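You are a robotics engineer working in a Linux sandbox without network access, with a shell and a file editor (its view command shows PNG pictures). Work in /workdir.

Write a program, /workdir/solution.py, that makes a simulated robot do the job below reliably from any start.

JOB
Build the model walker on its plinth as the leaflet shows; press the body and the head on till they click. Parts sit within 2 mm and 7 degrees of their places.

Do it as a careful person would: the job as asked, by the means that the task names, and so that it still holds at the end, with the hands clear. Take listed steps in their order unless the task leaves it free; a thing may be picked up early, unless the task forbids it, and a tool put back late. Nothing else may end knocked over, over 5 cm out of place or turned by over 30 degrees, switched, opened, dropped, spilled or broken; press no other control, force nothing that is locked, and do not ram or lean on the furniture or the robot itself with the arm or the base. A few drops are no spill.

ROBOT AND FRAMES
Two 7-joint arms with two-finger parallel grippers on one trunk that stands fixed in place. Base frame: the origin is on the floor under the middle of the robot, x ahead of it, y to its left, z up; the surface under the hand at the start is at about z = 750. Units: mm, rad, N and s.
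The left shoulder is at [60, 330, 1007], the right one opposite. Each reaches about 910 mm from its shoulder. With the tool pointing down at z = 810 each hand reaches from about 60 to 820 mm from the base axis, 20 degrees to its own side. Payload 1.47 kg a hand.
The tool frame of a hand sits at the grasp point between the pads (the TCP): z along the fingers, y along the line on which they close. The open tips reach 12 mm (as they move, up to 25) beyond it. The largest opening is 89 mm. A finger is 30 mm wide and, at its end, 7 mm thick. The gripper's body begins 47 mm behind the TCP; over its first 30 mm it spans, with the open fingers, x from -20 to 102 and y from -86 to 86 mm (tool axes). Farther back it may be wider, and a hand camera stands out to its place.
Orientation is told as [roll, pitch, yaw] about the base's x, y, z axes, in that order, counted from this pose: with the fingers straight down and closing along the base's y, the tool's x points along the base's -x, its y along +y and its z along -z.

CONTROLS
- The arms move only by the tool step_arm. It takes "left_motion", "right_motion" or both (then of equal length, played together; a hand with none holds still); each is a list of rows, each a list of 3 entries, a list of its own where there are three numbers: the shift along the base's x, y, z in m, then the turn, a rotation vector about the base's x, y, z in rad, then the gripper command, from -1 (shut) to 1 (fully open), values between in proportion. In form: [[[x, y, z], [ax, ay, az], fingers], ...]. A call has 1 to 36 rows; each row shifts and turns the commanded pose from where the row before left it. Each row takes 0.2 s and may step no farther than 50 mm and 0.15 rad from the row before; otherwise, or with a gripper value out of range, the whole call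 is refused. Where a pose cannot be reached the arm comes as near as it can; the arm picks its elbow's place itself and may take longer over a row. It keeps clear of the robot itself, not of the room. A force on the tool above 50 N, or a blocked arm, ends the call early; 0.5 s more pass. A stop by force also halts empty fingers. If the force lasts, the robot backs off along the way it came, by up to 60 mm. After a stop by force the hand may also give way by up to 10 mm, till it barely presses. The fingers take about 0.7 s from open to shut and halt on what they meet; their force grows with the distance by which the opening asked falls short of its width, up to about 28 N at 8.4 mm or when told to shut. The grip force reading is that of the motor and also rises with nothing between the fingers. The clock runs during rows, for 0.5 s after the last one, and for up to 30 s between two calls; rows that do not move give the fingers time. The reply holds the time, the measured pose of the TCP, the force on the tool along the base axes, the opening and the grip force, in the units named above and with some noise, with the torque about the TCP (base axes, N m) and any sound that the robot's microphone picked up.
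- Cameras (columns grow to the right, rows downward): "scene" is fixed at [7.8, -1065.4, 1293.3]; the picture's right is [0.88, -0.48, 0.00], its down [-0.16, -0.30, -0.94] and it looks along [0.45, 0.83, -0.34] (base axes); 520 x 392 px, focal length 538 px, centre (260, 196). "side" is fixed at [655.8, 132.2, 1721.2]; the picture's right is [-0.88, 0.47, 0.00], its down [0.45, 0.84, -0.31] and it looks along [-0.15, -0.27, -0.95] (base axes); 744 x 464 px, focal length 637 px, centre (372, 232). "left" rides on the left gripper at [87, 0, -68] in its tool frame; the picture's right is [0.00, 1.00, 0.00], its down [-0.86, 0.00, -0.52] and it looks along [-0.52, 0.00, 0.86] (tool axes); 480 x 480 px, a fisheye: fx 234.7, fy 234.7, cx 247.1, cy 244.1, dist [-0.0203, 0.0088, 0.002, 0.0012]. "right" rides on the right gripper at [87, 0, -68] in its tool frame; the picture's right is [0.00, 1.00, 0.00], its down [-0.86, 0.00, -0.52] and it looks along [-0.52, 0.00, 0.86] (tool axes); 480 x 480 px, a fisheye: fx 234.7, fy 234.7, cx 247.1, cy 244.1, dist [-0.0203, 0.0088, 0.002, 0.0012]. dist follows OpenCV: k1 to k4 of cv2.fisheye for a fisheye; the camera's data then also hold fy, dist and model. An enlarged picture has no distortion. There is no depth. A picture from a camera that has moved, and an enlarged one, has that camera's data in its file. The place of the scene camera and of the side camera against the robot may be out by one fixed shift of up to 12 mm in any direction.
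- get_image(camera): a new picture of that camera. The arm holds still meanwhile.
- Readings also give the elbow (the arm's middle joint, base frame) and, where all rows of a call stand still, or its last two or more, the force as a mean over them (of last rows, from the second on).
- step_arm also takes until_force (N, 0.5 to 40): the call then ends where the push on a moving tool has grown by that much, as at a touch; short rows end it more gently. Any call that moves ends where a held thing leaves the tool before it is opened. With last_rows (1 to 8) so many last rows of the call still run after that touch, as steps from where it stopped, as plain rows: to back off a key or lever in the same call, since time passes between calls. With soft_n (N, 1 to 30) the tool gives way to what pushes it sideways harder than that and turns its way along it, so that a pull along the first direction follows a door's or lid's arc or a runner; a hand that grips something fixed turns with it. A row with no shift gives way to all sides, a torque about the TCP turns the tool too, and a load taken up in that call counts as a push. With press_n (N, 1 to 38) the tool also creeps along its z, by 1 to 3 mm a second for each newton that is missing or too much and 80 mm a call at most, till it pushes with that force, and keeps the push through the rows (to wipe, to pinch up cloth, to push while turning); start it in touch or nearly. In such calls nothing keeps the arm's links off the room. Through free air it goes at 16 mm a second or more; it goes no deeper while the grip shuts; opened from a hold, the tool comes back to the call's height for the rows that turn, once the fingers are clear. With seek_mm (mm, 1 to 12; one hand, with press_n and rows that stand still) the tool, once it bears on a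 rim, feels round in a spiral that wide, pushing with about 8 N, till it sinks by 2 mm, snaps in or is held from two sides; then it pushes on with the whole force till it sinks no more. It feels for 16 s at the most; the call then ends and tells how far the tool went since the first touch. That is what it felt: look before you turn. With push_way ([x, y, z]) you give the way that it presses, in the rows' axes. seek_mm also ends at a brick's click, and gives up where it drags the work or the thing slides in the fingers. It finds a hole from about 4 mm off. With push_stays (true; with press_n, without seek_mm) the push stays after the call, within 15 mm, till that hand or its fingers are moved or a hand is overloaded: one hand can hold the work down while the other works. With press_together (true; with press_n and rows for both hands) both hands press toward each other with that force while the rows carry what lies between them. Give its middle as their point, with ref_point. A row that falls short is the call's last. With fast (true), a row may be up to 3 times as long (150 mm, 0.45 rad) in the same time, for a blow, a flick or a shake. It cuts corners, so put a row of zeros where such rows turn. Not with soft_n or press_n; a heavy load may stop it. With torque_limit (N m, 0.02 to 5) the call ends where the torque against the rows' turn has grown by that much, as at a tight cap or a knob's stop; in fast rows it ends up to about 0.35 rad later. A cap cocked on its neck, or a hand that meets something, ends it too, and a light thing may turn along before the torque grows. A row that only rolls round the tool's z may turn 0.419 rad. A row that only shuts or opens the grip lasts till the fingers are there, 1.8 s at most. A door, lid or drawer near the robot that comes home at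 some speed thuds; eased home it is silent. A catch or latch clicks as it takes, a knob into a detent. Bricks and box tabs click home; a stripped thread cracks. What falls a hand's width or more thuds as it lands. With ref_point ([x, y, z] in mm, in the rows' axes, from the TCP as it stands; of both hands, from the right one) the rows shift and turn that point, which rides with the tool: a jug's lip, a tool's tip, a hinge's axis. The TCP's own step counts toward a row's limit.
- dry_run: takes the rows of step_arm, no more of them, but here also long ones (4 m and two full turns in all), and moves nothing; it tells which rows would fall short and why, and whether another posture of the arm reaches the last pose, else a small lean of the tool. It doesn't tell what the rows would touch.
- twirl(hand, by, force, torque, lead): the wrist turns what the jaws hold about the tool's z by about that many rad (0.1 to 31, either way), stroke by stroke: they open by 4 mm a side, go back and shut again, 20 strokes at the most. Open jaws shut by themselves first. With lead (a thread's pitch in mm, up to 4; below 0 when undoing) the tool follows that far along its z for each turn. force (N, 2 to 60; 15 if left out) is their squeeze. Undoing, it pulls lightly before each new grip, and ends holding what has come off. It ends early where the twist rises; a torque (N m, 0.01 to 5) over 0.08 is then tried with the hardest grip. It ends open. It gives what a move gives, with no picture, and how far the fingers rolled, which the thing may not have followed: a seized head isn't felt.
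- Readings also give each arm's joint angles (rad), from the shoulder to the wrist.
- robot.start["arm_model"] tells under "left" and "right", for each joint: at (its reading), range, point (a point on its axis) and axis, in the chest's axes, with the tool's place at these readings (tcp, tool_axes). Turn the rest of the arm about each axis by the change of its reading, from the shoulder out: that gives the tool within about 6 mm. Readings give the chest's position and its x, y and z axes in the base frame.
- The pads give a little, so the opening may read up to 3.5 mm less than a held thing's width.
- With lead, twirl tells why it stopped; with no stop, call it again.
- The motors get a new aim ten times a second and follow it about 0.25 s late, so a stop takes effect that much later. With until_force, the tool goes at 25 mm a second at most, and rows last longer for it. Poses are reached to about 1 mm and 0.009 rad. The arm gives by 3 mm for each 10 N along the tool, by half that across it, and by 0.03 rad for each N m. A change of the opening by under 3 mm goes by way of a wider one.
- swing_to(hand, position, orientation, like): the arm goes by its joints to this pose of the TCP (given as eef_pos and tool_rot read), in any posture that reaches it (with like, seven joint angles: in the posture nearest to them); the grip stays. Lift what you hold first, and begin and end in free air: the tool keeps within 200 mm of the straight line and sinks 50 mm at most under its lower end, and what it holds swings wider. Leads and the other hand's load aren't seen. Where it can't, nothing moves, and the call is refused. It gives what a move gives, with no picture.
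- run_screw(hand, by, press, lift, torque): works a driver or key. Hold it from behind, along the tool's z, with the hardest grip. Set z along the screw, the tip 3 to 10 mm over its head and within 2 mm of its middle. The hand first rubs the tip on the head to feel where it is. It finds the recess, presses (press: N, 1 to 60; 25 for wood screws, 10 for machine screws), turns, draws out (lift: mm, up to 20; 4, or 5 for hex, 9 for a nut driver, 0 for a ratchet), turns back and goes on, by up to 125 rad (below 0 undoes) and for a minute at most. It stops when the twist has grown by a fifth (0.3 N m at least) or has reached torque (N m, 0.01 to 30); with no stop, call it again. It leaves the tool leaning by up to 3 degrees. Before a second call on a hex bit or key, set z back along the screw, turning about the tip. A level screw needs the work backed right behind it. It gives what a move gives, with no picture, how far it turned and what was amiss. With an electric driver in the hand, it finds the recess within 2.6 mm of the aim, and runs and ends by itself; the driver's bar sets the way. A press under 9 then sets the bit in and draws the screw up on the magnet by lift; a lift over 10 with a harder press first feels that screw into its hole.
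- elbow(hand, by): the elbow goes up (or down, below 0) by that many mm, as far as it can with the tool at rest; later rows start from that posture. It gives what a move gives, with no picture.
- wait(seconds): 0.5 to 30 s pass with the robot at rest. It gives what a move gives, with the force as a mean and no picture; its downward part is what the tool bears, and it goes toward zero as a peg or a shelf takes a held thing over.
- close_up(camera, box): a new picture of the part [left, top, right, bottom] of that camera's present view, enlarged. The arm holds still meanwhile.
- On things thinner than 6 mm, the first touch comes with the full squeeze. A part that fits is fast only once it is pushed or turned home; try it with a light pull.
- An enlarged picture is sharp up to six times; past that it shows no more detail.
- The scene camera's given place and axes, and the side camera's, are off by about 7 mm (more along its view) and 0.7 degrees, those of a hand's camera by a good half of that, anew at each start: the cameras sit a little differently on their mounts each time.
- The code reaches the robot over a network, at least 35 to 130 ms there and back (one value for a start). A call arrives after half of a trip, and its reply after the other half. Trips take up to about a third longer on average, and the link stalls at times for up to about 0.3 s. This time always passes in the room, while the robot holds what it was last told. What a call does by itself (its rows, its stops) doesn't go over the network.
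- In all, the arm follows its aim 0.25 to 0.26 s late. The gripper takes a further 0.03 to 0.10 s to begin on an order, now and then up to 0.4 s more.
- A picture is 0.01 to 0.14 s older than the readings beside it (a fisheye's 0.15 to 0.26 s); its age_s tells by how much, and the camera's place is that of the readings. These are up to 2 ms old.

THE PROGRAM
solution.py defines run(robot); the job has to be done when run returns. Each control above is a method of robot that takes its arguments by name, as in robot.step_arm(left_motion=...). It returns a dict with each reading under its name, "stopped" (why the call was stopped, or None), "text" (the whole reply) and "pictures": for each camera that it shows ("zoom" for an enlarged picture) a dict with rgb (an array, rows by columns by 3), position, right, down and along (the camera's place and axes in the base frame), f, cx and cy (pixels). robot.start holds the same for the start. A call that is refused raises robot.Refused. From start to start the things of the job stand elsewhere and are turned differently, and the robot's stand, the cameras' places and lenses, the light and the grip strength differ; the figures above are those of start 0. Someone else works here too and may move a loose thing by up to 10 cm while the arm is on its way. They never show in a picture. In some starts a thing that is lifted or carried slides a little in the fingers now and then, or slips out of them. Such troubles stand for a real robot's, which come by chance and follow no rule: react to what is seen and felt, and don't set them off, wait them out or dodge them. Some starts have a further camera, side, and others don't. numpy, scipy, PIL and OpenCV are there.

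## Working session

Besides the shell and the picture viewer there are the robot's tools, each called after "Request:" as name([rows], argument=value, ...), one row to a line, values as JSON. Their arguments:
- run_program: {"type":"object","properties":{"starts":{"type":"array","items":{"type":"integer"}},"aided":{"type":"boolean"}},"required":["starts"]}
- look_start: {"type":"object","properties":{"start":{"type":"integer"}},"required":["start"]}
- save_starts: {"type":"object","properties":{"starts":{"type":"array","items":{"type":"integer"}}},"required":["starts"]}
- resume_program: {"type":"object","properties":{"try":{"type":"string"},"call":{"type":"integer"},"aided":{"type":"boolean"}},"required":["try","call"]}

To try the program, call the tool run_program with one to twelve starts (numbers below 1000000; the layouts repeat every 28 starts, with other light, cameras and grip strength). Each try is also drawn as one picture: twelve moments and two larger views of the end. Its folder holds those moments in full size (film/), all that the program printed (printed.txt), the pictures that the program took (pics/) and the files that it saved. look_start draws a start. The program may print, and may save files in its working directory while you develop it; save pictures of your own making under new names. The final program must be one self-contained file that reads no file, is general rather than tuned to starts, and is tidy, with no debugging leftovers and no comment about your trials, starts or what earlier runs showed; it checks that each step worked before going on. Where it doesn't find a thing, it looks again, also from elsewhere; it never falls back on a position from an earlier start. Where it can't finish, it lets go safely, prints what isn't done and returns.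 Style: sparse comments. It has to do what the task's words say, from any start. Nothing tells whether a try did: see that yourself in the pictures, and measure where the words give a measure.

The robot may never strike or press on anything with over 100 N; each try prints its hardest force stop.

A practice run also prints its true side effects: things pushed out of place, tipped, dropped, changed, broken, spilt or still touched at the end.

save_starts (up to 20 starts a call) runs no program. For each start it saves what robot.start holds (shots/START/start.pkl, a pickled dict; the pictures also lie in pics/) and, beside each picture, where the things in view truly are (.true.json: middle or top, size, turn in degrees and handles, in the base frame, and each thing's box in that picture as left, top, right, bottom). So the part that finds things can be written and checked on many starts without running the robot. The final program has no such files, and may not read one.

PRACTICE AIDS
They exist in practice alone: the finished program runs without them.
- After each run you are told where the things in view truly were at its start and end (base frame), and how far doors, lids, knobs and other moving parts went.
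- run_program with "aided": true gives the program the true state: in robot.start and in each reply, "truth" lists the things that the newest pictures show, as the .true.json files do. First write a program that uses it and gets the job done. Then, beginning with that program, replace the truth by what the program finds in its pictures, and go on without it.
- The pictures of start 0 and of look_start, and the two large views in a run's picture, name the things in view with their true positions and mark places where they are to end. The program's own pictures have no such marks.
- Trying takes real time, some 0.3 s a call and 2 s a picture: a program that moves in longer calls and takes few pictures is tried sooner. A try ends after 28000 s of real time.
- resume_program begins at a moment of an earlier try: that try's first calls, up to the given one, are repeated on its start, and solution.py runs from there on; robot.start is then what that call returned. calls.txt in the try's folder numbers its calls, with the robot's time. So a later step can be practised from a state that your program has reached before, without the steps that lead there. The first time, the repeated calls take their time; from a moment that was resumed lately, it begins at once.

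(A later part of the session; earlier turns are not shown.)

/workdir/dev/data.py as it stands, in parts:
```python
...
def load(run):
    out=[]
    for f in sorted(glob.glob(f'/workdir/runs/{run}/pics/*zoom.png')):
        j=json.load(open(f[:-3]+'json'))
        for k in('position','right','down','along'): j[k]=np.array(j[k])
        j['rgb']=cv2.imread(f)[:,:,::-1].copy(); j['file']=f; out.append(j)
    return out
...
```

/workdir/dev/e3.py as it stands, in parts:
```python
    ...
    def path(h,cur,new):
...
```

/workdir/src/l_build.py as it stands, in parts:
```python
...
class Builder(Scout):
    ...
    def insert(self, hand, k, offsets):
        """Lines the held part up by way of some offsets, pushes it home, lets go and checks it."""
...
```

```bash
cd /workdir; cat dev/hook.py; cat dev/mk.sh; cat dev/score.py; wc runs/021_start30/log.txt; tail -120 runs/021_start30/log.txt | cut -c1-200
```

```text
# ---- development logging (not part of the final program)
import pickle as _pk, time as _tm, traceback as _tb
_NAME={'display plinth':'plinth','walker leg':'leg','walker hip block':'hip','walker body':'body','engine pack':'engine','claw arm':'claw','drill arm':'drill','walker head':'head'}
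_G=dict(B=None,views=[],fits=[],depth=0,log=None,ncall=0,truth={})
def _log(*a):
    B=_G['B']; print('%5.0f c%-3d'%(B.link.reading['t'] if B else 0,_G['ncall']),'  '*_G['depth'],*a,file=_G['log'],flush=True)
def _f(v,n=1): return '['+' '.join('%.*f'%(n,x) for x in v)+']'
_vi=View.__init__
def _vinit(s,eye,picture,tool,opening):
    _vi(s,eye,picture,tool,opening); s.n=len(_G['views']); s.truth=_G.get('last',[])
    _G['views'].append(dict(hand=eye.arm.name,tool=tool,opening=opening,truth=s.truth,call=_G['ncall']))
View.__init__=_vinit
_lc=Link.call
def _call(s,c,**k):
    _G['ncall']+=1
    try: r=_lc(s,c,**k)
    except Trouble as e:
        if c=='swing_to': _log('REFUSED',k['hand'],'from',_f(s.reading[k['hand']+'_eef_pos'],0),_f(s.reading[k['hand']+'_joint angles'],2),'to',_f(k['position'],0),_f(k['like'],2))
        raise
    if c=='swing_to':
        d=np.array(r[k['hand']+'_joint angles'])-k['like']
        if np.abs(d).max()>.3: _log('POSTURE',k['hand'],_f(k['like'],2),_f(d,2))
    t=r.get('truth'); 
    if t is not None:
        _G['last']=t if isinstance(t,list) else t['things']
    if c=='step_arm' and ('until_force' in k or r['stopped'] or r.get('heard')):
        h='left' if 'left_motion' in k else 'right'
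        _log('step',_f(np.sum([x[0] for x in k[h+'_motion']],0)*1000),'uf',k.get('until_force'),'->',_f(r[h+'_eef_pos']),'F',_f(r[h+'_wrist_force']),'op',r[h+'_opening'],(r['stopped'] or '')[:60],r.get('heard') or '')
    elif r.get('stopped') or r.get('heard'): _log(c,'STOPPED/HEARD',r.get('stopped'),r.get('heard'))
    return r
Link.call=_call
def _err(t):
    c=[x for x in t.views[0].truth if _NAME.get(x['name'])==t.kind]
    if not c: return ''
    x=min(c,key=lambda x:np.linalg.norm(t.centre-x['centre']))
    return 'err %s yaw %.1f tilt %.1f/%d'%(_f(t.centre-x['centre']),np.degrees(wrap(math.atan2(t.pose[1,0],t.pose[0,0])-np.radians(x['yaw']))),np.degrees(tilt(t.pose)),x['tilt'])
def _wrapfit(name):
    f=globals()[name]
    def g(*a,**k):
        t0=_tm.process_time(); T0=a[0].pose if name=='track' else None; t=f(*a,**k); views,others=(a[1],a[2]) if name=='track' else (a[2],a[3])
        _G['fits'].append(dict(name=name,arg=a[0].kind if name=='track' else list(a[0]),T0=T0 if name=='track' else a[1],kind=t and t.kind,T=t and t.pose,views=[v.n for v in views],others=[(o.kind,o.pose) for o in others],slack=a[3] if name=='track' and len(a)>3 else None,
            eyes={v.eye.arm.name:(v.eye.error,v.eye.zoom,v.eye.doubt,v.eye.balance) for v in views}))
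        _log('#%d %s'%(len(_G['fits'])-1,name[:5]),*((t.kind,_f(t.centre,0),'ag %d/%d'%(t.agreement[0]*100,t.agreement[1]*100),'' if credible(t) else 'DOUBT',('moved %.1f/%.1f'%(gap(T0,t.pose,t.shape.centre)[0],np.degrees(gap(T0,t.pose)[1]))) if T0 is not None else 'riv %s'%([int(t.merit-r.merit) for r in t.rivals[:1]]),_err(t)) if t else ('none',)),'v',[v.n for v in views],'%.1fs'%(_tm.process_time()-t0))
        return t
    globals()[name]=g
for _n in ('track','recognise'): _wrapfit(_n)
def _wrap(cls,name,before=None,after=None):
    f=getattr(cls,name)
    def g(s,*a,**k):
        _log(name,before(s,*a) if before else ''); _G['depth']+=1
        try:
            r=f(s,*a,**k)
            if after: _log('=>',after(s,r,*a))
            return r
        finally: _G['depth']-=1
    setattr(cls,name,g)
_wrap(Builder,'learn_cameras',None,lambda s,r:[(_f(h.eye.error[:3,3]),round(float(h.eye.zoom),4),round(float(h.eye.doubt),2)) for h in s.hands])
_wrap(Builder,'survey',None,lambda s,r:'missing %s built %s'%(s.missing(),sorted(s.room.model)))
_wrap(Builder,'grasp',lambda s,h,t,hold:'%s %s w%.1f slant %d tip %s flaw %.2f'%(h.name,t.kind,hold.width,np.degrees(slant(t.pose@hold.tool)),_f(apply(hold.tool,(0,0,tip_reach(hold.width))),0),hold.flaw),lambda s,r,h,*a:'%s op %.1f'%(r,h.opening))
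_wrap(Builder,'set_down',lambda s,h,g:'%s tilt %d slant %d'%(_f(g[:3,3],0),np.degrees(tilt(g)),np.degrees(slant(g@h.hold.tool))))
_wrap(Builder,'nudge',lambda s,k:k); _wrap(Builder,'put_away'); _wrap(Builder,'inspect'); _wrap(Builder,'reseat',lambda s,k:k); _wrap(Hand,'back_out'); _wrap(Builder,'withdraw')
_co=Builder.carry_on
def _carry(s):
    _G['nt']=_G.get('nt',0)+1
    if _G['nt']>_G.get('maxt',9): raise KeyboardInterrupt
    try: _co(s)
    except Trouble: raise
    except Exception: _log(_tb.format_exc()); raise
Builder.carry_on=_carry
_wrap(Builder,'attach',lambda s,k:'%d %s'%(k,STEPS[k].kind))
def _mis(s,k):
    m=s.room.model; o=offset(s.place_of(k),m[k].pose,m[k].shape); return _f(m[0].pose[:3,:3].T@o[:3])+' %.1f deg'%np.degrees(np.linalg.norm(o[3:]))
_wrap(Builder,'check_seat',None,lambda s,r,h,k:_mis(s,k))
_wrap(Builder,'push_home',lambda s,h,k:_f(s.room.model[0].pose[:3,:3].T@(h.pose@inv(h.hold.tool)-s.place_of(k))[:3,3]),lambda s,r,h,k:'%s %s'%(r,_f(s.room.model[0].pose[:3,:3].T@(h.pose@inv(h.hold.tool)-s.place_of(k))[:3,3])))
_wrap(Builder,'review',None,lambda s,r,v:'%s '%r+' '.join('%d:%s'%(k,_mis(s,k)) for k in sorted(s.room.model) if k and all(p in s.room.model for p in STEPS[k].parents)))
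_ti=Trouble.__init__
def _tinit(s,*a): _ti(s,*a); _G['log'] and _log('TROUBLE',*a)
Trouble.__init__=_tinit
_bi=Builder.__init__
def _binit(s,robot):
    import os
    if os.path.exists('/workdir/dev/resume.pkl'):
        D=_pk.load(open('/workdir/dev/resume.pkl','rb')); P={h:robot.get_image(camera=h) for h in('left','right')}
        robot.start.update({k:v for k,v in P['right'].items() if k!='pictures'}); robot.start['pictures']={h:P[h]['pictures'][h] for h in P}
        _G['views']+=[dict(hand=h,tool=np.eye(4),opening=0,truth=[],call=0) for h in P]
    _bi(s,robot); _G['B']=s
    if os.path.exists('/workdir/dev/resume.pkl'):
        for h in s.hands: h.eye.error,h.eye.zoom,h.eye.doubt,h.eye.balance=D['eyes'][h.name]
        s.room.model={k:Thing(STEPS[k].kind,D['plinth']@pose(STEPS[k].place)) for k in range(D['n'])}; s.clicked={k for k in (4,8) if k<D['n']}
Builder.__init__=_binit
_run=run
def run(robot):
    _G['log']=open('log.txt','w'); t0=_tm.process_time()
    try: _run(robot)
    except KeyboardInterrupt: print('dev stop')
    except Exception: _log(_tb.format_exc()); print(_tb.format_exc()[-600:])
    finally:
        _log('end cpu %.0f'%(_tm.process_time()-t0)); _pk.dump(dict(views=_G['views'],fits=_G['fits']),open('dev.pkl','wb'))
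#!/bin/bash
cd /workdir; cat src/*.py > solution.py; [ "$1" = final ] || cat dev/hook.py >> solution.py; python -c "import ast;ast.parse(open('/workdir/solution.py').read())" && wc -l solution.py
"""score.py RUN...: true end state of each part in the plinth's frame, from the last truths the hook saw (aided) or from pasted text"""
import sys,re,numpy as np
C={'leg':(0,-5.1,33.7),'hip':(0,-2,15.55),'body':(0,-.15,26.15),'engine':(0,.2,23.6),'claw':(5.55,-12.6,25.3),'drill':(-5.55,-14.15,24.95),'head':(0,-.6,10.65)}
P={'leg':[(-15,0,18),(15,0,18)],'hip':[(0,0,76.3)],'body':[(0,1,97.35)],'engine':[(0,29.2,103.35)],'claw':[(-34,0,88.25)],'drill':[(34,0,88.25)],'head':[(0,.5,141.55)]}
def score(line):
    T=[(n.strip(),np.array(eval(c)),float(y)) for n,c,y in re.findall(r'([a-z ]+) middle (\[[^\]]*\]), turned (-?[\d.]+)',line)]
    _,c0,y0=[t for t in T if 'plinth' in t[0]][0]; a=np.radians(y0); R=np.array([[np.cos(a),-np.sin(a),0],[np.sin(a),np.cos(a),0],[0,0,1]]); o=c0-[0,0,16.1]; out=[]
    for n,c,y in T:
        k=[k for k in C if k in n]
        if k:
            d=min((R.T@(c-o)-np.add(p,C[k[0]]) for p in P[k[0]]),key=np.linalg.norm); out.append('%s(%.1f %.1f %.1f|%d)'%(k[0],*d,(y-y0+180)%360-180))
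    return ' '.join(out)
if __name__=='__main__':
    for l in sys.stdin:
        if 'middle' in l: print(score(l))
  369  6458 33874 runs/021_start30/log.txt
  660 c431      step [0.2 -0.7 -6.4] uf 5 -> [571.6 19.8 937.6] F [0.4 0.6 0.4] op 23.8 stopped in row 4 (right hand): the force on the tool changed 
  663 c432      step [0.1 -0.0 -12.3] uf 20 -> [571.8 19.7 932.5] F [0.0 0.0 9.1] op 23.8  snap
  663 c432      => True [0.3 -0.0 -0.8]
  668 c435    check_seat 
  668 c436      #107 track body [571 20 882] ag 86/77  moved 0.6/0.4 err [0.3 0.2 -0.3] yaw -0.5 tilt 0.2/0 v [122] 0.1s
  668 c437      #108 track head [572 20 910] ag 84/53  moved 0.3/0.9 err [1.0 -0.0 -0.6] yaw -0.3 tilt 0.5/0 v [123] 0.2s
  668 c437      => [0.1 0.1 0.0] 0.5 deg
  668 c437  inspect 
  684 c445    review 
  684 c445      #109 track plinth [571 20 775] ag 61/77  moved 2.5/0.5 err [-0.8 0.2 -0.5] yaw 0.4 tilt 0.3/0 v [124, 125, 126] 0.9s
  684 c445      #110 track leg [572 4 808] ag 66/57  moved 2.3/0.7 err [-0.2 0.4 -2.1] yaw 0.4 tilt 0.5/0 v [124, 125, 126] 1.4s
  684 c445      #111 track leg [580 33 809] ag 73/64  moved 1.7/3.6 err [-1.4 0.2 -1.4] yaw -0.8 tilt 3.1/0 v [124, 125, 126] 0.4s
  684 c445      #112 track hip [573 20 847] ag 9/59 DOUBT moved 2.0/2.6 err [-1.4 0.8 -2.7] yaw -1.5 tilt 2.0/0 v [124, 125, 126] 1.6s
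  684 c445      #113 track body [570 20 882] ag 75/65  moved 1.0/1.0 err [-0.9 0.4 -0.3] yaw -0.3 tilt 0.6/0 v [124, 125, 126] 0.4s
  684 c445      #114 track engine [542 29 885] ag 43/59 DOUBT moved 0.5/1.8 err [-1.5 0.1 -0.3] yaw 0.9 tilt 2.0/2 v [124, 125, 126] 1.5s
  684 c445      #115 track claw [573 -13 870] ag 67/76  moved 2.6/4.4 err [-1.5 0.4 -1.1] yaw 0.9 tilt 4.8/5 v [124, 125, 126] 0.3s
  684 c445      #116 track drill [593 44 870] ag 75/81  moved 2.1/5.1 err [-0.7 0.4 -1.1] yaw -1.4 tilt 4.5/5 v [124, 125, 126] 0.3s
  684 c445      #117 track head [571 20 910] ag 86/71  moved 0.7/0.5 err [-0.4 -0.1 -1.2] yaw -0.2 tilt 0.6/0 v [124, 125, 126] 0.3s
  684 c445      => True 1:[0.0 0.0 0.0] 0.0 deg 2:[-0.1 0.7 -1.5] 3.6 deg 3:[0.0 0.0 0.0] 0.0 deg 4:[0.0 -0.6 0.8] 1.0 deg 5:[0.0 0.0 0.0] 0.0 deg 6:[-2.0 0.5 -1.6] 4.4 deg 7:[1.1 0.0 -1.8] 5.1 deg 8:
  684 c445  reseat 6
  684 c445    nudge 6
  698 c447      #118 track body [570 21 882] ag 78/89  moved 0.5/0.6 err [-0.8 0.9 -0.1] yaw -0.5 tilt 0.0/0 v [127] 0.2s
  702 c449      step [0.5 1.5 -69.3] uf 5 -> [548.6 -48.6 905.9] F [0.3 0.0 -0.4] op 6.4  
  707 c452      step [2.3 6.4 0.1] uf 4 -> [555.0 -32.3 905.1] F [-0.6 -0.6 0.5] op 6.4  
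  714 c456      check_seat 
  714 c457        #119 track body [571 21 882] ag 78/89  moved 0.8/0.1 err [-0.1 1.0 0.4] yaw -0.4 tilt 0.1/0 v [128] 0.2s
  714 c458        #120 track claw [575 -11 872] ag 87/82  moved 0.8/2.7 err [-0.4 -0.2 0.8] yaw 0.2 tilt 2.6/3 v [129] 0.1s
  714 c458        => [-1.0 0.3 -0.7] 2.7 deg
  714 c458  inspect 
  726 c464    review 
  726 c464      #121 track plinth [572 20 776] ag 62/81  moved 1.6/0.7 err [0.2 0.3 0.7] yaw 0.3 tilt 0.4/0 v [130, 131, 132] 0.6s
  726 c464      #122 track leg [572 5 811] ag 77/75  moved 0.8/0.8 err [0.2 0.8 0.6] yaw -0.2 tilt 0.3/0 v [130, 131, 132] 0.5s
  726 c464      #123 track leg [582 33 811] ag 74/66  moved 0.7/0.9 err [0.6 -0.1 1.5] yaw 0.2 tilt 0.6/0 v [130, 131, 132] 0.4s
  726 c464      #124 track hip [574 20 849] ag 40/56 DOUBT moved 2.2/3.9 err [-0.3 0.1 -0.9] yaw -0.8 tilt 3.3/0 v [130, 131, 132] 1.3s
  726 c464      #125 track body [571 21 882] ag 64/68  moved 0.6/1.3 err [0.1 1.2 0.4] yaw -0.8 tilt 0.9/0 v [130, 131, 132] 0.4s
  726 c464      #126 track engine [544 30 886] ag 50/73 DOUBT moved 0.1/0.7 err [-0.1 0.9 0.5] yaw -0.7 tilt 1.5/2 v [130, 131, 132] 0.3s
  726 c464      #127 track claw [575 -11 871] ag 76/81  moved 1.4/2.4 err [-0.4 0.1 0.5] yaw 0.1 tilt 2.5/3 v [130, 131, 132] 0.4s
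  726 c464      #128 track drill [594 45 871] ag 71/77  moved 1.8/4.9 err [0.5 0.2 0.2] yaw -0.5 tilt 4.4/5 v [130, 131, 132] 0.3s
  726 c464      #129 track head [572 20 911] ag 85/73  moved 0.5/2.2 err [-0.3 0.4 0.0] yaw 0.8 tilt 0.6/0 v [130, 131, 132] 0.3s
  726 c464      => True 1:[0.1 0.3 -0.7] 0.8 deg 2:[-0.2 -0.6 0.2] 0.9 deg 3:[0.0 0.0 0.0] 0.0 deg 4:[0.3 0.1 -0.5] 1.3 deg 5:[-0.0 -0.1 0.1] 0.7 deg 6:[-0.9 0.4 -1.0] 2.4 deg 7:[1.4 0.2 -1.2] 4.9 deg
  726 c464  reseat 7
  726 c464    nudge 7
  738 c467      #130 track body [571 20 882] ag 81/89  moved 0.8/0.4 err [0.1 0.4 0.4] yaw -0.4 tilt 0.8/0 v [133] 0.2s
  743 c469      step [1.0 -0.7 -70.1] uf 5 -> [593.2 89.9 906.8] F [1.2 0.8 0.2] op 7.1  
  750 c474      step [-2.6 -5.5 0.4] uf 4 -> [588.2 74.6 906.7] F [1.2 0.4 0.5] op 7.1  
  757 c478      check_seat 
  757 c479        #131 track body [571 19 882] ag 82/90  moved 1.2/0.2 err [-0.4 -0.7 0.1] yaw 0.4 tilt 0.8/0 v [134] 0.2s
  757 c480        #132 track drill [594 43 870] ag 80/83  moved 2.4/3.3 err [-0.2 -0.0 -0.9] yaw -0.6 tilt 2.8/3 v [135] 0.1s
  757 c480        => [0.9 0.2 -2.1] 3.4 deg
  757 c480  inspect 
  773 c489    review 
  773 c489      #133 track plinth [571 19 776] ag 59/65 DOUBT moved 1.9/1.8 err [-0.9 -1.3 0.7] yaw -0.0 tilt 2.2/0 v [136, 137, 138] 0.9s
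  773 c489      #134 track leg [572 2 808] ag 67/55  moved 4.0/2.4 err [-0.5 -1.6 -2.1] yaw -0.4 tilt 0.2/0 v [136, 137, 138] 1.6s
  773 c489      #135 track leg [580 32 809] ag 83/68  moved 2.8/0.7 err [-0.9 -1.0 -1.3] yaw -0.6 tilt 1.9/0 v [136, 137, 138] 0.4s
  773 c489      #136 track hip [572 17 849] ag -7/46 DOUBT moved 2.7/3.1 err [-2.1 -1.7 -1.1] yaw -2.0 tilt 4.0/0 v [136, 137, 138] 1.8s
  773 c489      #137 track body [569 19 882] ag 71/69  moved 3.1/3.2 err [-1.6 -1.2 -0.4] yaw 0.0 tilt 1.1/0 v [136, 137, 138] 0.7s
  773 c489      #138 track engine [543 27 884] ag 45/66 DOUBT moved 1.4/3.0 err [-1.1 -1.7 -0.7] yaw 0.1 tilt 2.1/2 v [136, 137, 138] 0.3s
  773 c489      #139 track claw [573 -14 870] ag 65/77  moved 2.4/4.8 err [-1.6 -1.1 -1.0] yaw -1.1 tilt 4.2/4 v [136, 137, 138] 0.4s
  773 c489      #140 track drill [593 42 870] ag 69/71  moved 1.4/2.7 err [-0.8 -0.9 -0.8] yaw -0.2 tilt 2.7/3 v [136, 137, 138] 0.4s
  773 c489      #141 track head [571 18 910] ag 90/62  moved 0.5/1.3 err [-0.2 -1.7 -1.1] yaw -1.2 tilt 0.2/0 v [136, 137, 138] 0.3s
  773 c489      => True 1:[0.0 0.0 0.0] 0.0 deg 2:[0.0 -1.0 -2.6] 0.7 deg 3:[0.0 0.0 0.0] 0.0 deg 4:[-1.5 -2.7 -0.1] 3.2 deg 5:[-0.0 -0.6 -1.3] 3.0 deg 6:[-1.3 -0.6 -1.8] 4.8 deg 7:[1.1 -0.7 -0.6] 2.7
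  773 c489  reseat 6
  773 c489    grasp right claw w24.0 slant 4 tip [-16 -0 22] flaw 0.79
  790 c493      #142 track claw [574 -13 872] ag 87/82  moved 2.3/1.2 err [-1.0 0.2 0.8] yaw 0.1 tilt 3.9/4 v [139] 0.3s
  795 c495      step [0.2 1.5 -36.2] uf 5 -> [553.6 -30.7 892.2] F [0.4 -0.4 0.3] op 33.6  
  796 c496      => True op 24.0
  796 c496    push_home [1.1 0.5 -0.4]
  798 c497      step [1.1 3.4 -0.0] uf 3.5 -> [555.4 -28.8 891.5] F [-0.5 0.0 0.9] op 24.0 stopped in row 5 (right hand): the force on the tool changed 
  799 c498      step [-0.6 1.3 -0.4] uf 3.5 -> [554.8 -27.4 892.0] F [-1.0 -2.9 2.0] op 24.0  
  800 c500      #143 track claw [573 -10 871] ag 75/72  moved 1.9/2.2 err [-0.3 0.7 0.3] yaw 0.5 tilt 2.4/4 v [140] 0.1s
  800 c501      #144 track body [570 20 883] ag 42/69 DOUBT moved 2.3/0.8 err [-1.1 -0.5 1.0] yaw 1.3 tilt 0.4/1 v [141] 0.2s
  800 c502      #145 track plinth1234578 [570 20 842] ag 64/66  moved 1.5/0.8  v [142] 0.3s
  800 c502      => True [1.5 0.9 -3.7]
  806 c505    check_seat 
  806 c506      #146 track body [571 21 883] ag 70/86  moved 2.9/2.1 err [-0.3 1.5 0.6] yaw -0.2 tilt 0.1/0 v [143] 0.2s
  806 c507      #147 track claw [574 -12 872] ag 87/82  moved 1.8/2.1 err [-0.2 0.3 0.7] yaw 0.5 tilt 4.2/4 v [144] 0.2s
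  806 c507      => [-1.9 0.2 -0.9] 4.2 deg
  806 c507  reseat 6
  806 c507    nudge 6
  807 c509      #148 track body [571 21 882] ag 78/87  moved 0.3/0.1 err [-0.2 1.5 0.3] yaw -0.2 tilt 0.1/0 v [145] 0.1s
  812 c511      step [0.7 0.2 -70.2] uf 5 -> [548.5 -46.8 906.2] F [0.0 -0.9 0.8] op 5.2  
  816 c513      step [2.1 6.8 0.3] uf 4 -> [553.8 -31.3 905.5] F [-1.1 -0.9 -0.1] op 4.9  
  823 c517      check_seat 
  823 c518        #149 track body [571 22 882] ag 79/87  moved 0.2/0.0 err [-0.2 0.5 0.5] yaw -0.2 tilt 0.1/0 v [146] 0.1s
  823 c519        #150 track claw [574 -11 872] ag 87/81  moved 1.3/2.6 err [-1.1 0.3 0.7] yaw 0.5 tilt 2.6/3 v [147] 0.2s
  823 c519        => [-1.0 0.5 -0.8] 2.6 deg
  823 c519  inspect 
  840 c526    review 
  840 c526      #151 track plinth [573 20 776] ag 61/71  moved 2.2/1.7 err [0.7 0.2 1.5] yaw 0.4 tilt 0.2/0 v [148, 149, 150] 0.9s
  840 c526      #152 track leg [573 5 811] ag 82/73  moved 0.7/1.1 err [0.9 0.6 1.4] yaw -0.5 tilt 0.7/0 v [148, 149, 150] 0.3s
  840 c526      #153 track leg [582 33 811] ag 73/73  moved 1.6/0.6 err [1.4 0.3 0.7] yaw 0.5 tilt 0.4/0 v [148, 149, 150] 0.3s
  840 c526      #154 track hip [574 20 852] ag 48/72 DOUBT moved 0.7/1.5 err [0.2 -0.1 1.5] yaw 0.7 tilt 1.5/0 v [148, 149, 150] 0.4s
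  840 c526      #155 track body [571 21 883] ag 65/77  moved 0.8/1.3 err [0.5 -0.2 1.0] yaw -0.2 tilt 0.6/0 v [148, 149, 150] 0.4s
  840 c526      #156 track engine [544 30 886] ag 49/75 DOUBT moved 0.3/1.5 err [0.4 0.0 1.3] yaw 0.4 tilt 2.0/2 v [148, 149, 150] 0.4s
  840 c526      #157 track claw [574 -11 872] ag 82/78  moved 1.4/3.3 err [-0.6 0.2 1.1] yaw 0.4 tilt 3.2/3 v [148, 149, 150] 0.4s
  840 c526      #158 track drill [595 45 872] ag 71/81  moved 2.0/4.7 err [0.5 0.0 1.0] yaw 0.2 tilt 4.5/5 v [148, 149, 150] 0.7s
  840 c526      #159 track head [572 21 912] ag 89/62  moved 0.4/1.2 err [0.1 0.8 1.1] yaw 0.3 tilt 0.5/0 v [148, 149, 150] 0.3s
  840 c526      => True 1:[0.2 0.2 -0.7] 1.1 deg 2:[0.4 -0.7 -1.3] 0.6 deg 3:[-0.2 0.5 0.4] 1.5 deg 4:[0.5 -0.7 -0.1] 1.3 deg 5:[0.3 -0.0 0.1] 1.5 deg 6:[-0.5 0.9 -1.0] 3.3 deg 7:[1.6 0.7 -1.0] 4.7 de
  840 c526  reseat 7
  840 c526    nudge 7
  851 c529      #160 track body [571 19 883] ag 82/88  moved 1.5/0.9 err [0.1 -1.6 0.6] yaw -0.0 tilt 1.5/0 v [151] 0.2s
  857 c531      step [0.2 -1.3 -70.6] uf 5 -> [593.6 87.2 907.0] F [0.1 0.5 -0.2] op 5.8  
  862 c534      step [-2.8 -7.4 0.2] uf 4 -> [588.0 73.9 906.9] F [-0.3 2.0 1.0] op 5.8  
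  868 c538      check_seat 
  868 c539        #161 track body [571 19 882] ag 83/89  moved 0.8/0.8 err [-0.3 -0.9 -0.0] yaw -0.0 tilt 0.8/0 v [152] 0.1s
  868 c540        #162 track drill [594 43 870] ag 81/85  moved 2.7/3.3 err [0.1 -0.4 -0.9] yaw -0.0 tilt 2.9/3 v [153] 0.1s
  868 c540        => [1.0 0.1 -1.9] 3.2 deg
  868 c540  inspect 
  881 c547    review 
  881 c547      #163 track plinth [571 19 776] ag 54/68 DOUBT moved 2.0/1.1 err [-0.6 -1.3 1.0] yaw 0.2 tilt 1.2/0 v [154, 155, 156] 0.4s
  881 c547      #164 track leg [572 3 810] ag 66/52  moved 2.0/1.4 err [-0.1 -0.6 -0.1] yaw -0.6 tilt 1.1/0 v [154, 155, 156] 1.5s
  881 c547      #165 track leg [581 32 811] ag 79/68  moved 1.7/1.4 err [0.5 -1.5 1.5] yaw 0.5 tilt 0.6/0 v [154, 155, 156] 0.4s
  881 c547      #166 track hip [572 16 850] ag 5/62 DOUBT moved 2.7/2.7 err [-1.8 -2.8 0.0] yaw -0.0 tilt 1.2/0 v [154, 155, 156] 1.7s
  881 c547      #167 track body [571 19 882] ag 62/65  moved 1.8/2.0 err [-0.4 -1.2 0.0] yaw -0.2 tilt 0.3/0 v [154, 155, 156] 0.5s
  881 c547      #168 track engine [544 28 885] ag 42/65 DOUBT moved 0.6/2.7 err [0.1 -1.5 0.4] yaw -0.3 tilt 2.5/2 v [154, 155, 156] 0.3s
  881 c547      #169 track claw [574 -14 871] ag 64/75  moved 1.6/3.5 err [-0.2 -1.6 -0.1] yaw -0.8 tilt 3.6/4 v [154, 155, 156] 0.3s
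  881 c547      #170 track drill [594 42 871] ag 65/78  moved 0.6/2.9 err [-0.0 -1.3 0.3] yaw 0.1 tilt 2.6/3 v [154, 155, 156] 0.3s
  881 c547      #171 track head [572 18 911] ag 87/61  moved 0.3/0.4 err [0.5 -1.8 -0.4] yaw -0.4 tilt 0.4/0 v [154, 155, 156] 0.2s
  881 c547      => True 1:[0.0 0.0 0.0] 0.0 deg 2:[0.2 -1.7 -0.3] 1.4 deg 3:[0.0 0.0 0.0] 0.0 deg 4:[-0.1 -1.3 -1.2] 2.0 deg 5:[-0.0 -0.6 -0.2] 2.7 deg 6:[-1.2 0.3 -1.1] 3.5 deg 7:[0.4 -0.1 -0.4] 2.9 
  891 c549  end cpu 151
```

```bash
cd /workdir; cat > dev/arms.py <<'E'
import sys,pickle,numpy as np,re
sys.path.insert(0,'dev'); from score import C,P
for run in sys.argv[1:]:
    D=pickle.load(open(f'runs/{run}/dev.pkl','rb')); tt={}
    for l in open(f'runs/{run}/log.txt'):
        m=re.match(r'\s*(\d+) c(\d+)\s+(.*)',l)
        if m: tt.setdefault(int(m[2]),[int(m[1]),[]])[1].append(m[3][:14])
    last=None; pc=0
    for v in D['views']:
        T={x['name']:x for x in v['truth']}
        if 'walker body' not in T: continue
        b=T['walker body']; a=np.radians(b['yaw']); R=np.array([[np.cos(a),-np.sin(a),0],[np.sin(a),np.cos(a),0],[0,0,1]]); out=[]
        for n,k in(('claw arm','claw'),('drill arm','drill')):
            if n in T:
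                d=R.T@(np.array(T[n]['centre'])-b['centre'])-(np.add(P[k][0],C[k])-np.add(P['body'][0],C['body']))
                if np.linalg.norm(d)<8: out.append('%s %5.1f %5.1f %5.1f t%s y%.1f'%(k,*d,T[n]['tilt'],(T[n]['yaw']-b['yaw']+180)%360-180))
        ev=[e for c in range(pc+1,v['call']+1) for e in tt.get(c,[0,[]])[1] if re.match('nudge|push_home|attach|reseat',e)]; pc=v['call']
        t=max([tt[c][0] for c in tt if c<=v['call']] or [0])
        if out and (out!=last or ev): print(t,'body',b['centre'],b['tilt'],' | '.join(out),ev)
        last=out
E
python dev/arms.py 021_start30 021_start29 | cut -c1-190
```

```text
477 body [571.0, 21.0, 882.0] 1 claw   0.2   0.1  -0.0 t1 y0.0 ['push_home [-14']
482 body [571.0, 20.0, 882.0] 0 claw  -0.7  -0.2  -1.0 t5 y1.0 []
482 body [571.0, 20.0, 882.0] 0 claw  -0.7  -0.2  -1.0 t5 y1.0 ['nudge 6']
510 body [571.0, 20.0, 882.0] 0 claw  -0.7  -0.2  -1.0 t3 y0.0 []
510 body [571.0, 20.0, 882.0] 0 claw  -0.7  -0.2  -1.0 t3 y0.0 ['reseat 6', 'nudge 6']
529 body [571.0, 20.0, 882.0] 0 claw   0.2   0.1  -1.0 t0 y0.0 []
529 body [571.0, 20.0, 882.0] 0 claw   0.2   0.1  -1.0 t0 y0.0 ['attach 7 drill']
564 body [572.0, 20.0, 882.0] 0 claw  -2.0   0.4  -1.0 t5 y0.0 | drill   0.5   0.2   0.3 t0 y1.0 ['push_home [15.']
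570 body [572.0, 20.0, 882.0] 0 claw  -1.3   1.2  -1.0 t5 y-1.0 | drill   1.9   1.3  -0.7 t5 y0.0 []
570 body [572.0, 20.0, 882.0] 0 claw  -1.3   1.2  -1.0 t5 y-1.0 | drill   1.9   1.3  -0.7 t5 y0.0 ['nudge 7']
594 body [571.0, 20.0, 882.0] 0 claw  -1.7  -0.6  -1.0 t5 y0.0 | drill   1.5   0.5  -0.7 t3 y1.0 []
594 body [571.0, 20.0, 882.0] 0 claw  -1.7  -0.6  -1.0 t5 y0.0 | drill   1.5   0.5  -0.7 t3 y1.0 ['attach 8 head']
627 body [571.0, 20.0, 882.0] 0 claw  -1.7  -0.6  -1.0 t5 y0.0 | drill   1.5   0.5  -0.7 t4 y1.0 []
646 body [571.0, 20.0, 882.0] 0 claw  -1.9  -0.0  -1.0 t5 y-1.0 | drill   1.2   0.0  -0.7 t4 y0.0 []
668 body [571.0, 20.0, 882.0] 0 claw  -1.9  -0.0  -1.0 t5 y-1.0 | drill   1.2   0.0  -0.7 t5 y0.0 ['push_home [-0.']
684 body [571.0, 20.0, 882.0] 0 claw  -1.9  -0.0  -1.0 t5 y-1.0 | drill   1.2   0.0  -0.7 t5 y0.0 ['reseat 6', 'nudge 6']
714 body [571.0, 20.0, 882.0] 0 claw  -0.0   0.6  -1.0 t3 y0.0 | drill   2.2   0.3  -0.7 t5 y0.0 []
726 body [571.0, 20.0, 882.0] 0 claw  -0.0   0.6  -1.0 t3 y0.0 | drill   2.2   0.3  -0.7 t5 y0.0 ['reseat 7', 'nudge 7']
757 body [571.0, 20.0, 882.0] 0 claw  -1.7  -0.6  -1.0 t4 y1.0 | drill   0.5   0.2  -0.7 t3 y1.0 []
773 body [571.0, 20.0, 882.0] 0 claw  -1.7  -0.6  -1.0 t4 y1.0 | drill   0.5   0.2  -0.7 t3 y1.0 ['reseat 6']
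800 body [571.0, 21.0, 882.0] 1 claw  -1.2   1.1  -1.0 t4 y0.0 | drill   1.7   1.1  -0.7 t5 y0.0 ['push_home [1.1']
806 body [571.0, 20.0, 882.0] 0 claw  -1.1   0.7  -1.0 t4 y0.0 | drill   2.4   0.9  -0.7 t5 y0.0 []
806 body [571.0, 20.0, 882.0] 0 claw  -1.1   0.7  -1.0 t4 y0.0 | drill   2.4   0.9  -0.7 t5 y0.0 ['reseat 6', 'nudge 6']
823 body [571.0, 21.0, 882.0] 0 claw  -0.7  -0.2  -1.0 t3 y0.0 | drill   1.5   0.5  -0.7 t5 y0.0 []
840 body [571.0, 21.0, 882.0] 0 claw  -0.7  -0.2  -1.0 t3 y0.0 | drill   1.5   0.5  -0.7 t5 y0.0 ['reseat 7', 'nudge 7']
868 body [571.0, 20.0, 882.0] 0 claw  -1.1   0.7  -1.0 t4 y0.0 | drill   0.5   0.2  -0.7 t3 y0.0 []
355 body [441.0, -65.0, 873.0] 1 claw  -2.1   0.3  -0.0 t2 y0.0 ['push_home [-14']
360 body [441.0, -65.0, 873.0] 0 claw  -1.2  -0.1  -1.0 t5 y0.0 []
360 body [441.0, -65.0, 873.0] 0 claw  -1.2  -0.1  -1.0 t5 y0.0 ['nudge 6']
378 body [440.0, -65.0, 873.0] 0 claw  -1.2  -0.1  -1.0 t3 y0.0 []
378 body [440.0, -65.0, 873.0] 0 claw  -1.2  -0.1  -1.0 t3 y0.0 ['attach 7 drill']
420 body [441.0, -64.0, 873.0] 0 claw  -2.1   0.3  -1.0 t5 y-1.0 | drill   1.4   0.0  -0.7 t0 y2.0 ['push_home [15.']
425 body [441.0, -64.0, 873.0] 0 claw  -2.1   0.3  -1.0 t5 y-1.0 | drill   1.7   1.0  -0.7 t5 y0.0 []
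425 body [441.0, -64.0, 873.0] 0 claw  -2.1   0.3  -1.0 t5 y-1.0 | drill   1.7   1.0  -0.7 t5 y0.0 ['nudge 7']
450 body [441.0, -64.0, 873.0] 0 claw  -2.1   0.3  -1.0 t5 y0.0 | drill   0.7   1.3  -0.7 t3 y0.0 []
450 body [441.0, -64.0, 873.0] 0 claw  -2.1   0.3  -1.0 t5 y0.0 | drill   0.7   1.3  -0.7 t3 y0.0 ['attach 8 head']
491 body [441.0, -65.0, 873.0] 0 claw  -2.1   0.3  -1.0 t5 y0.0 | drill   1.7   1.0  -0.7 t5 y0.0 ['push_home [-0.']
491 body [441.0, -65.0, 873.0] 0 claw  -2.1   0.3  -1.0 t5 y0.0 | drill   1.7   1.0  -0.7 t5 y0.0 ['reseat 7', 'nudge 7']
516 body [441.0, -65.0, 873.0] 0 claw  -2.1   0.3  -1.0 t5 y0.0 | drill   0.7   1.3  -0.7 t3 y0.0 []
526 body [441.0, -65.0, 873.0] 0 claw  -2.1   0.3  -1.0 t5 y0.0 | drill   0.7   1.3  -0.7 t3 y0.0 ['reseat 6', 'nudge 6']
548 body [441.0, -65.0, 873.0] 0 claw  -0.2  -0.4  -1.0 t3 y0.0 | drill   1.7   1.0  -0.7 t4 y0.0 []
569 body [441.0, -65.0, 873.0] 0 claw  -0.2  -0.4  -1.0 t3 y0.0 | drill   1.7   1.0  -0.7 t4 y0.0 ['reseat 7', 'nudge 7']
596 body [441.0, -65.0, 873.0] 0 claw  -2.1   0.3  -1.0 t4 y0.0 | drill   0.4   0.4  -0.7 t3 y0.0 []
```

```bash
cd /workdir; cat src/j_hand.py src/k_survey.py
```

```text
# ---------------------------------------------------------------- hands

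# Where the left hand stands to look over the table, or to wait: x, y, z and yaw. The right one mirrors it.
STATIONS = [(560, 345, 1125, -1.57), (420, 260, 1090, -.9), (620, 290, 1080, -2.2)]
PARKED = (420, 500, 1090, -1.57)
HEADROOM = 88       # above the table, over any loose part


class Hand(Arm):
    def __init__(self, link, name, room):
        super().__init__(link, name)
        self.room, self.eye = room, Eye(self)
        self.load, self.hold = None, None
        self.rng = np.random.default_rng(0)

    def station(self, x, y, z, yaw):
        return pose((x, y * self.side, z), rot(Z * yaw * self.side) @ rot(-Y * .17) @ DOWN)

    def boxes(self):
        boxes = hand_boxes(round(self.opening))
        if self.load:
            corners = apply(inv(self.hold.tool), self.load.shape.hull)
            boxes = np.vstack([boxes, [[corners.min(0), corners.max(0)]]])
        return boxes

    def check_load(self):
        """Keeps track of what is held; it is trouble if that has gone."""
        if self.load:
            self.load.pose = self.pose @ inv(self.hold.tool)
            if self.opening < min(9, self.hold.width - 5):
                kind, self.load = self.load.kind, None
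                raise Trouble(f'the {kind} has left the fingers')

    def raised(self, T, rise):
        """Joint angles for a pose lifted, and drawn in as far as the reach demands."""
        inward = unit((self.shoulder - T[:3, 3]) * (1, 1, 0))
        return next((q for pull in range(0, 200, 20)
                     if (q := self.solve(shifted(T, rise * Z + pull * inward))) is not None), None)

    def route(self, T, narrow):
        """Joint angles to pass through on a clear way to a pose, which may be as tight as its ends for some distance."""
        ends, boxes = (self.pose, T), self.boxes()
        corners, spare = box_corners(boxes), [self.room.clearance(end, boxes) - 1.5 for end in ends]

        def clear(a, b):
            count = 3 + int(np.abs((b - a) * (40, 40, 30, 30, 15, 20, 8)).max())
            for joints in np.linspace(a, b, count):
                tool = self.forward(joints)[0]
                away = [np.linalg.norm(apply(tool, corners) - apply(end, corners), axis=1).min() for end in ends]
                afar = min(np.linalg.norm((tool - end)[:2, 3]) for end in ends) > 60
                if afar and apply(tool, corners)[:, 2].min() < self.room.table + HEADROOM:
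                    return False
                if self.room.clearance(tool, boxes) < min(22, *(s + .12 * max(0, d - narrow) for s, d in zip(spare, away))):
                    return False
            return True

        start, goal = self.read('joint angles'), self.solve(T)
        if goal is None:
            raise NoWay('a pose is out of reach')
        rises = (45, 90, 140, 200, 270)
        leaving, coming = ([q] + [via for rise in rises if (via := self.raised(end, rise)) is not None and clear(q, via)]
                           for q, end in zip((start, goal), ends))
        for i, j in sorted(itertools.product(range(len(leaving)), range(len(coming))), key=sum):
            if clear(leaving[i], coming[j]):
                return [leaving[i]] * (i > 0) + [coming[j]] * (j > 0) + [goal]
        return None

    def back_out(self):
        """Leaves a tight place in a straight line, in the direction that gains the most room."""
        boxes, now = self.boxes(), self.pose

        def ease(way):
            rooms = [self.room.clearance(shifted(now, way * d), boxes) for d in (5, 12, 22, 35, 50)]
            return min(rooms) + .1 * sum(rooms)

        ways = [Z, -now[:3, 2], *unit(sphere(30)[:12]), unit((self.shoulder - now[:3, 3]) * (1, 1, 0))]
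        self.probe(shifted(now, 50 * max(ways, key=ease)), 25)

    def travel(self, T):
        far, turn = gap(self.pose, T)
        if far < 3 and turn < .03:
            return
        try:
            way = self.route(T, 0) or self.route(T, 70)
            if not way:
                self.back_out()
                way = self.route(T, 0) or self.route(T, 70)
            if not way:
                raise NoWay('there is no clear way')
            for joints in way:
                self.swing(joints)
        finally:
            self.check_load()

    def settle(self, T):
        """Goes straight to a nearby pose, to within half a millimetre if it can."""
        for _ in range(4):
            far, turn = gap(self.pose, T, (0, 0, 40))
            if far < .45 and turn < .01:
                return
            stopped = self.move(T, speed=60, rest=2)
            self.check_load()
            if stopped:
                raise Trouble('the hand met something')

    def vantages(self, point, near, far, steep=.5, count=250):
        """Free poses from which the camera sees a point, each with the camera's place."""
        mount, boxes, rng = self.eye.mount, self.boxes(), self.rng
        corners = box_corners(boxes)
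        for _ in range(count):
            R = rot(np.r_[rng.normal(0, .3, 2), 0]) @ rot(Z * rng.uniform(-math.pi, math.pi)) @ DOWN
            way = R @ mount[:3, :3] @ unit([rng.uniform(-.4, .4), rng.uniform(-.5, .05), 1])
            origin = point - way * rng.uniform(near, far)
            T = pose(origin - R @ mount[:3, 3], R)
            if (way[2] < -steep and apply(T, corners)[:, 2].min() > self.room.table + 125
                    and self.room.clearance(T, boxes) > 29 and self.solve(T) is not None):
                yield T, origin


# ---------------------------------------------------------------- looking round

def stage(numbers):
    """The name of the shape that some of the leaflet's parts make together."""
    name = 'plinth' + ''.join(str(k) for k in sorted(numbers) if k)
    if name not in SHAPES:
        SHAPES[name] = Shape([(colour, solid + STEPS[k].place) for k in numbers
                              for colour, solid in zip(SHAPES[STEPS[k].kind].colours, SHAPES[STEPS[k].kind].solids)], 2.5)
    return name


def sure(thing):
    return bool(thing) and credible(thing) and all(thing.merit > rival.merit + 240 for rival in thing.rivals)


def shown(thing, glances, others):
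    patches = [Patch(view, thing.centre, thing.shape.radius, 2, others) for view in glances]
    gain, area = np.sum([patch.score(thing.shape, thing.pose) for patch in patches], axis=0)
    return gain >= -.15 * area


class Scout:
    """Finds the plinth and the parts, and tells how the model stands."""

    def __init__(self, robot):
        self.link, self.room = Link(robot), Room()
        self.hands = [Hand(self.link, name, self.room) for name in ('left', 'right')]

    def use(self, hand):
        for other in self.hands:
            if other is not hand:
                other.travel(other.station(*PARKED))
        return hand

    def glances(self, station):
        for hand in sorted(self.hands, key=lambda hand: hand.pose[1, 3] * hand.side):
            hand.travel(hand.station(*station))
            if hand.opening < WIDEST - 4 and not hand.load:
                hand.grip(WIDEST)
        return [hand.eye.glance() for hand in self.hands]

    def looks(self, point, size):
        """Enlarged pictures of a point from where the hands stand, the nearer first."""
        able = [hand for hand in self.hands if hand.eye.sees(hand.pose, point, 10, hand.opening)]
        return sorted((hand.eye.look(point, size) for hand in able), key=lambda view: np.linalg.norm(view.origin - point))

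    def look_from(self, options, appeal, point, size):
        """An enlarged picture from the most appealing vantage that can be reached."""
        for hand, T, _ in sorted(options, key=lambda option: -appeal(*option))[:5]:
            try:
                self.use(hand).travel(T)
            except NoWay:
                continue
            return hand.eye.look(point, size)
        raise Trouble('there is no place to look from')

    def look_afresh(self, point, size, views, hands=None, others=()):
        """An enlarged picture of a point from a side that earlier views do not show."""
        def appeal(hand, T, origin):
            hidden = any(np.isfinite(paint(t.shape, t.pose, origin, point + sphere(9) * size / 8)[1]).any() for t in others)
            return (min([angle(origin - point, view.origin - point) for view in views] + [1.3]) - hidden
                    - np.linalg.norm(origin - point) / 400 - .15 * (gap(hand.pose, hand.station(*PARKED))[0] < 50))

        def options(*span):
            return [(hand, *vantage) for hand in hands or self.hands for vantage in hand.vantages(point, *span)]

        return self.look_from(options(190, 300) or options(300, 600, .4), appeal, point, size)

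    def look_round(self, hand, thing):
        """A picture of a thing with the camera turned as unlike its earlier ones as may be."""
        earlier, point = [view for view in thing.views if view.eye is hand.eye], thing.centre

        def appeal(hand, T, origin):
            unlike = [gap(T, view.tool)[1] + angle(origin - point, view.origin - point) for view in earlier]
            return min(unlike, default=0) - np.linalg.norm(origin - point) / 300

        def options(*span):
            return [(hand, *vantage) for vantage in hand.vantages(point, *span)]

        return self.look_from(options(230, 420, .5, 400) or options(400, 700, .35, 800), appeal, point, 2.6 * thing.shape.radius)

    def learn_cameras(self):
        """Takes the cameras' colour cast from the table, and how they sit from the plinth seen from all round."""
        for hand in self.hands:
            hand.eye = Eye(hand)
        for station in STATIONS:
            views = self.glances(station)
            for view in views:
                balance_colours(view)
            self.room.find_sheets(views)
            for spot in self.room.spots(views, colours=(CLAY,), size=24)[:3]:
                views = self.looks(spot, 220)
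                found = (recognise(['plinth'], spot, [view], (), lambda shape, T: 1) for view in views)
                plinth = next(filter(sure, found), None)
                if plinth:
                    plinth.views = views
                    for hand in self.hands:
                        for _ in range(4):
                            plinth.views.append(self.look_round(hand, plinth))
                    calibrate([plinth])
                    calibrate([plinth])
                    if judge(plinth).agreement[0] > .65 and max(hand.eye.doubt for hand in self.hands) < 1.5:
                        self.room.model = {0: plinth}
                        return
                    raise Trouble('the pictures of the plinth do not agree')
        raise Trouble('the plinth is not to be seen')

    def missing(self):
        wanted = collections.Counter(step.kind for step in STEPS[1:])
        return list(wanted - collections.Counter(thing.kind for thing in self.room.things))

    def survey(self):
        """Brings what is known of the table up to date."""
        room = self.room
        for station in STATIONS:
            views = self.glances(station)
            if station is STATIONS[0]:
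                room.find_sheets(views)
            room.loose = [thing for thing in room.loose if shown(thing, views, room.besides(thing))]
            found = self.find_model(views)
            if found:
                self.find_parts(views)
                if self.missing() and len(room.model) > 1:
                    self.inspect()
                if not self.missing():
                    return
        if not found:
            raise Trouble('the plinth is not to be seen')

    def find_model(self, glances):
        """Finds the plinth and checks what stands on it."""
        room, before = self.room, self.room.model
        if before and self.review(self.looks(*self.extent())):
            return True
        numbers, room.model = sorted(before) or [0], {}
        for spot in room.spots(glances, room.loose, (CLAY,), 24)[:3]:
            views = self.looks(spot + Z * 40 * (len(numbers) > 1), 280)
            for count in range(len(numbers), 0, -1) if views else ():
                kind = stage(numbers[:count])
                found = recognise([kind], spot + Z * (SHAPES[kind].centre[2] - 17), views, room.besides(), room.likelihood)
                if sure(found):
                    room.model = {k: Thing(STEPS[k].kind, found.pose @ pose(STEPS[k].place)) for k in numbers}
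                    return self.review(views)
        room.model = before
        return False

    def extent(self):
        """The middle and the size of the model as it stands, with room for one more part."""
        shape = SHAPES[stage(self.room.model)]
        return apply(self.room.model[0].pose, shape.centre + Z * 15), 2.1 * shape.radius + 40

    def inspect(self):
        """Looks the model over from near by."""
        views = []
        for _ in range(3):
            views.append(self.look_afresh(*self.extent(), views))
        if not self.review(views):
            raise Trouble('the plinth is not where it was')

    def review(self, views):
        """Measures the model from the bottom up and keeps the parts that are on it; false if the plinth has gone."""
        model, proven, likely = self.room.model, set(), set()
        for k, step in enumerate(STEPS if views else ()):
            new = k not in model
            if not all(p in model for p in step.parents) or new and step.kind not in self.missing():
                continue
            thing = Thing(step.kind, self.place_of(k) if k else model[0].pose)
            model[k] = thing
            seen = track(thing, views, self.room.besides(thing))
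            far, turn = gap(seen.pose, thing.pose, thing.shape.centre)
            if confirmed(seen) and (not k or far < step.travel + 1 and turn < .3):
                thing.pose = seen.pose
                proven.add(k)
            elif not k:
                break
            elif new:
                del model[k]
            elif seen.area < 250 or sum(seen.agreement) > .85 and far < 3:
                likely.add(k)
        if not proven:
            return False
        for k in sorted(model, reverse=True):
            proven.update(STEPS[k].parents if k in proven else ())
        for k in sorted(set(model) - proven):
            if k not in likely or not all(p in model for p in STEPS[k].parents):
                del model[k]
        return True

    def place_of(self, k):
        """Where a part belongs, going by the parts that carry it."""
        model = self.room.model
        places = [model[p].pose @ pose(np.subtract(STEPS[k].place, STEPS[p].place)) for p in STEPS[k].parents]
        turn = model[0].pose[:3, :3] if len(places) > 1 else places[0][:3, :3]
        return pose(np.mean([T[:3, 3] for T in places], axis=0), turn)

    def find_parts(self, glances):
        """Looks at every spot that may be a part, on the table and then on the model."""
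        room, doubtful, tried = self.room, [], []
        for rise in (0, 22, 65, 110):
            for _ in range(4 if rise else 16):
                if not self.missing() or len(doubtful) > len(self.missing()) + 3:
                    break
                fresh = [spot for spot in room.spots(glances, room.things, rise=rise)
                         if all(np.linalg.norm(spot - old) > 25 for old in tried)
                         and (not rise or np.linalg.norm((spot - room.model[0].centre)[:2]) < 80)]
                if not fresh:
                    break
                tried.append(fresh[0])
                views = self.looks(fresh[0], 150)
                thing = views and recognise(list(PARTS), fresh[0], views, room.besides(), room.likelihood)
                if sure(thing) and len(views) > 1 and thing.kind in self.missing() and thing.agreement[0] > .7:
                    room.loose.append(thing)
                elif thing and thing.agreement[0] > .2:
                    doubtful.append(thing)
        for thing in sorted(doubtful, key=lambda t: -sum(t.agreement)):
            self.settle_doubt(thing.centre, thing.views)

    def settle_doubt(self, point, views):
        """Looks at a spot from more sides until it is plain which part lies there, if any."""
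        room = self.room
        for extra in range(4):
            if not self.missing() or any(np.linalg.norm(t.centre - point) < 18 for t in room.things):
                return
            if extra:
                try:
                    views = [self.look_afresh(point, 115, views, others=room.besides())] + views
                except Trouble:
                    return
            thing = recognise(self.missing(), point, views, room.besides(), room.likelihood)
            if not thing or thing.agreement[0] < .3:
                return
            point = thing.centre
            if len(views) > 1 and (sure(thing) or extra == 3 and credible(thing)):
                room.loose.append(thing)
```

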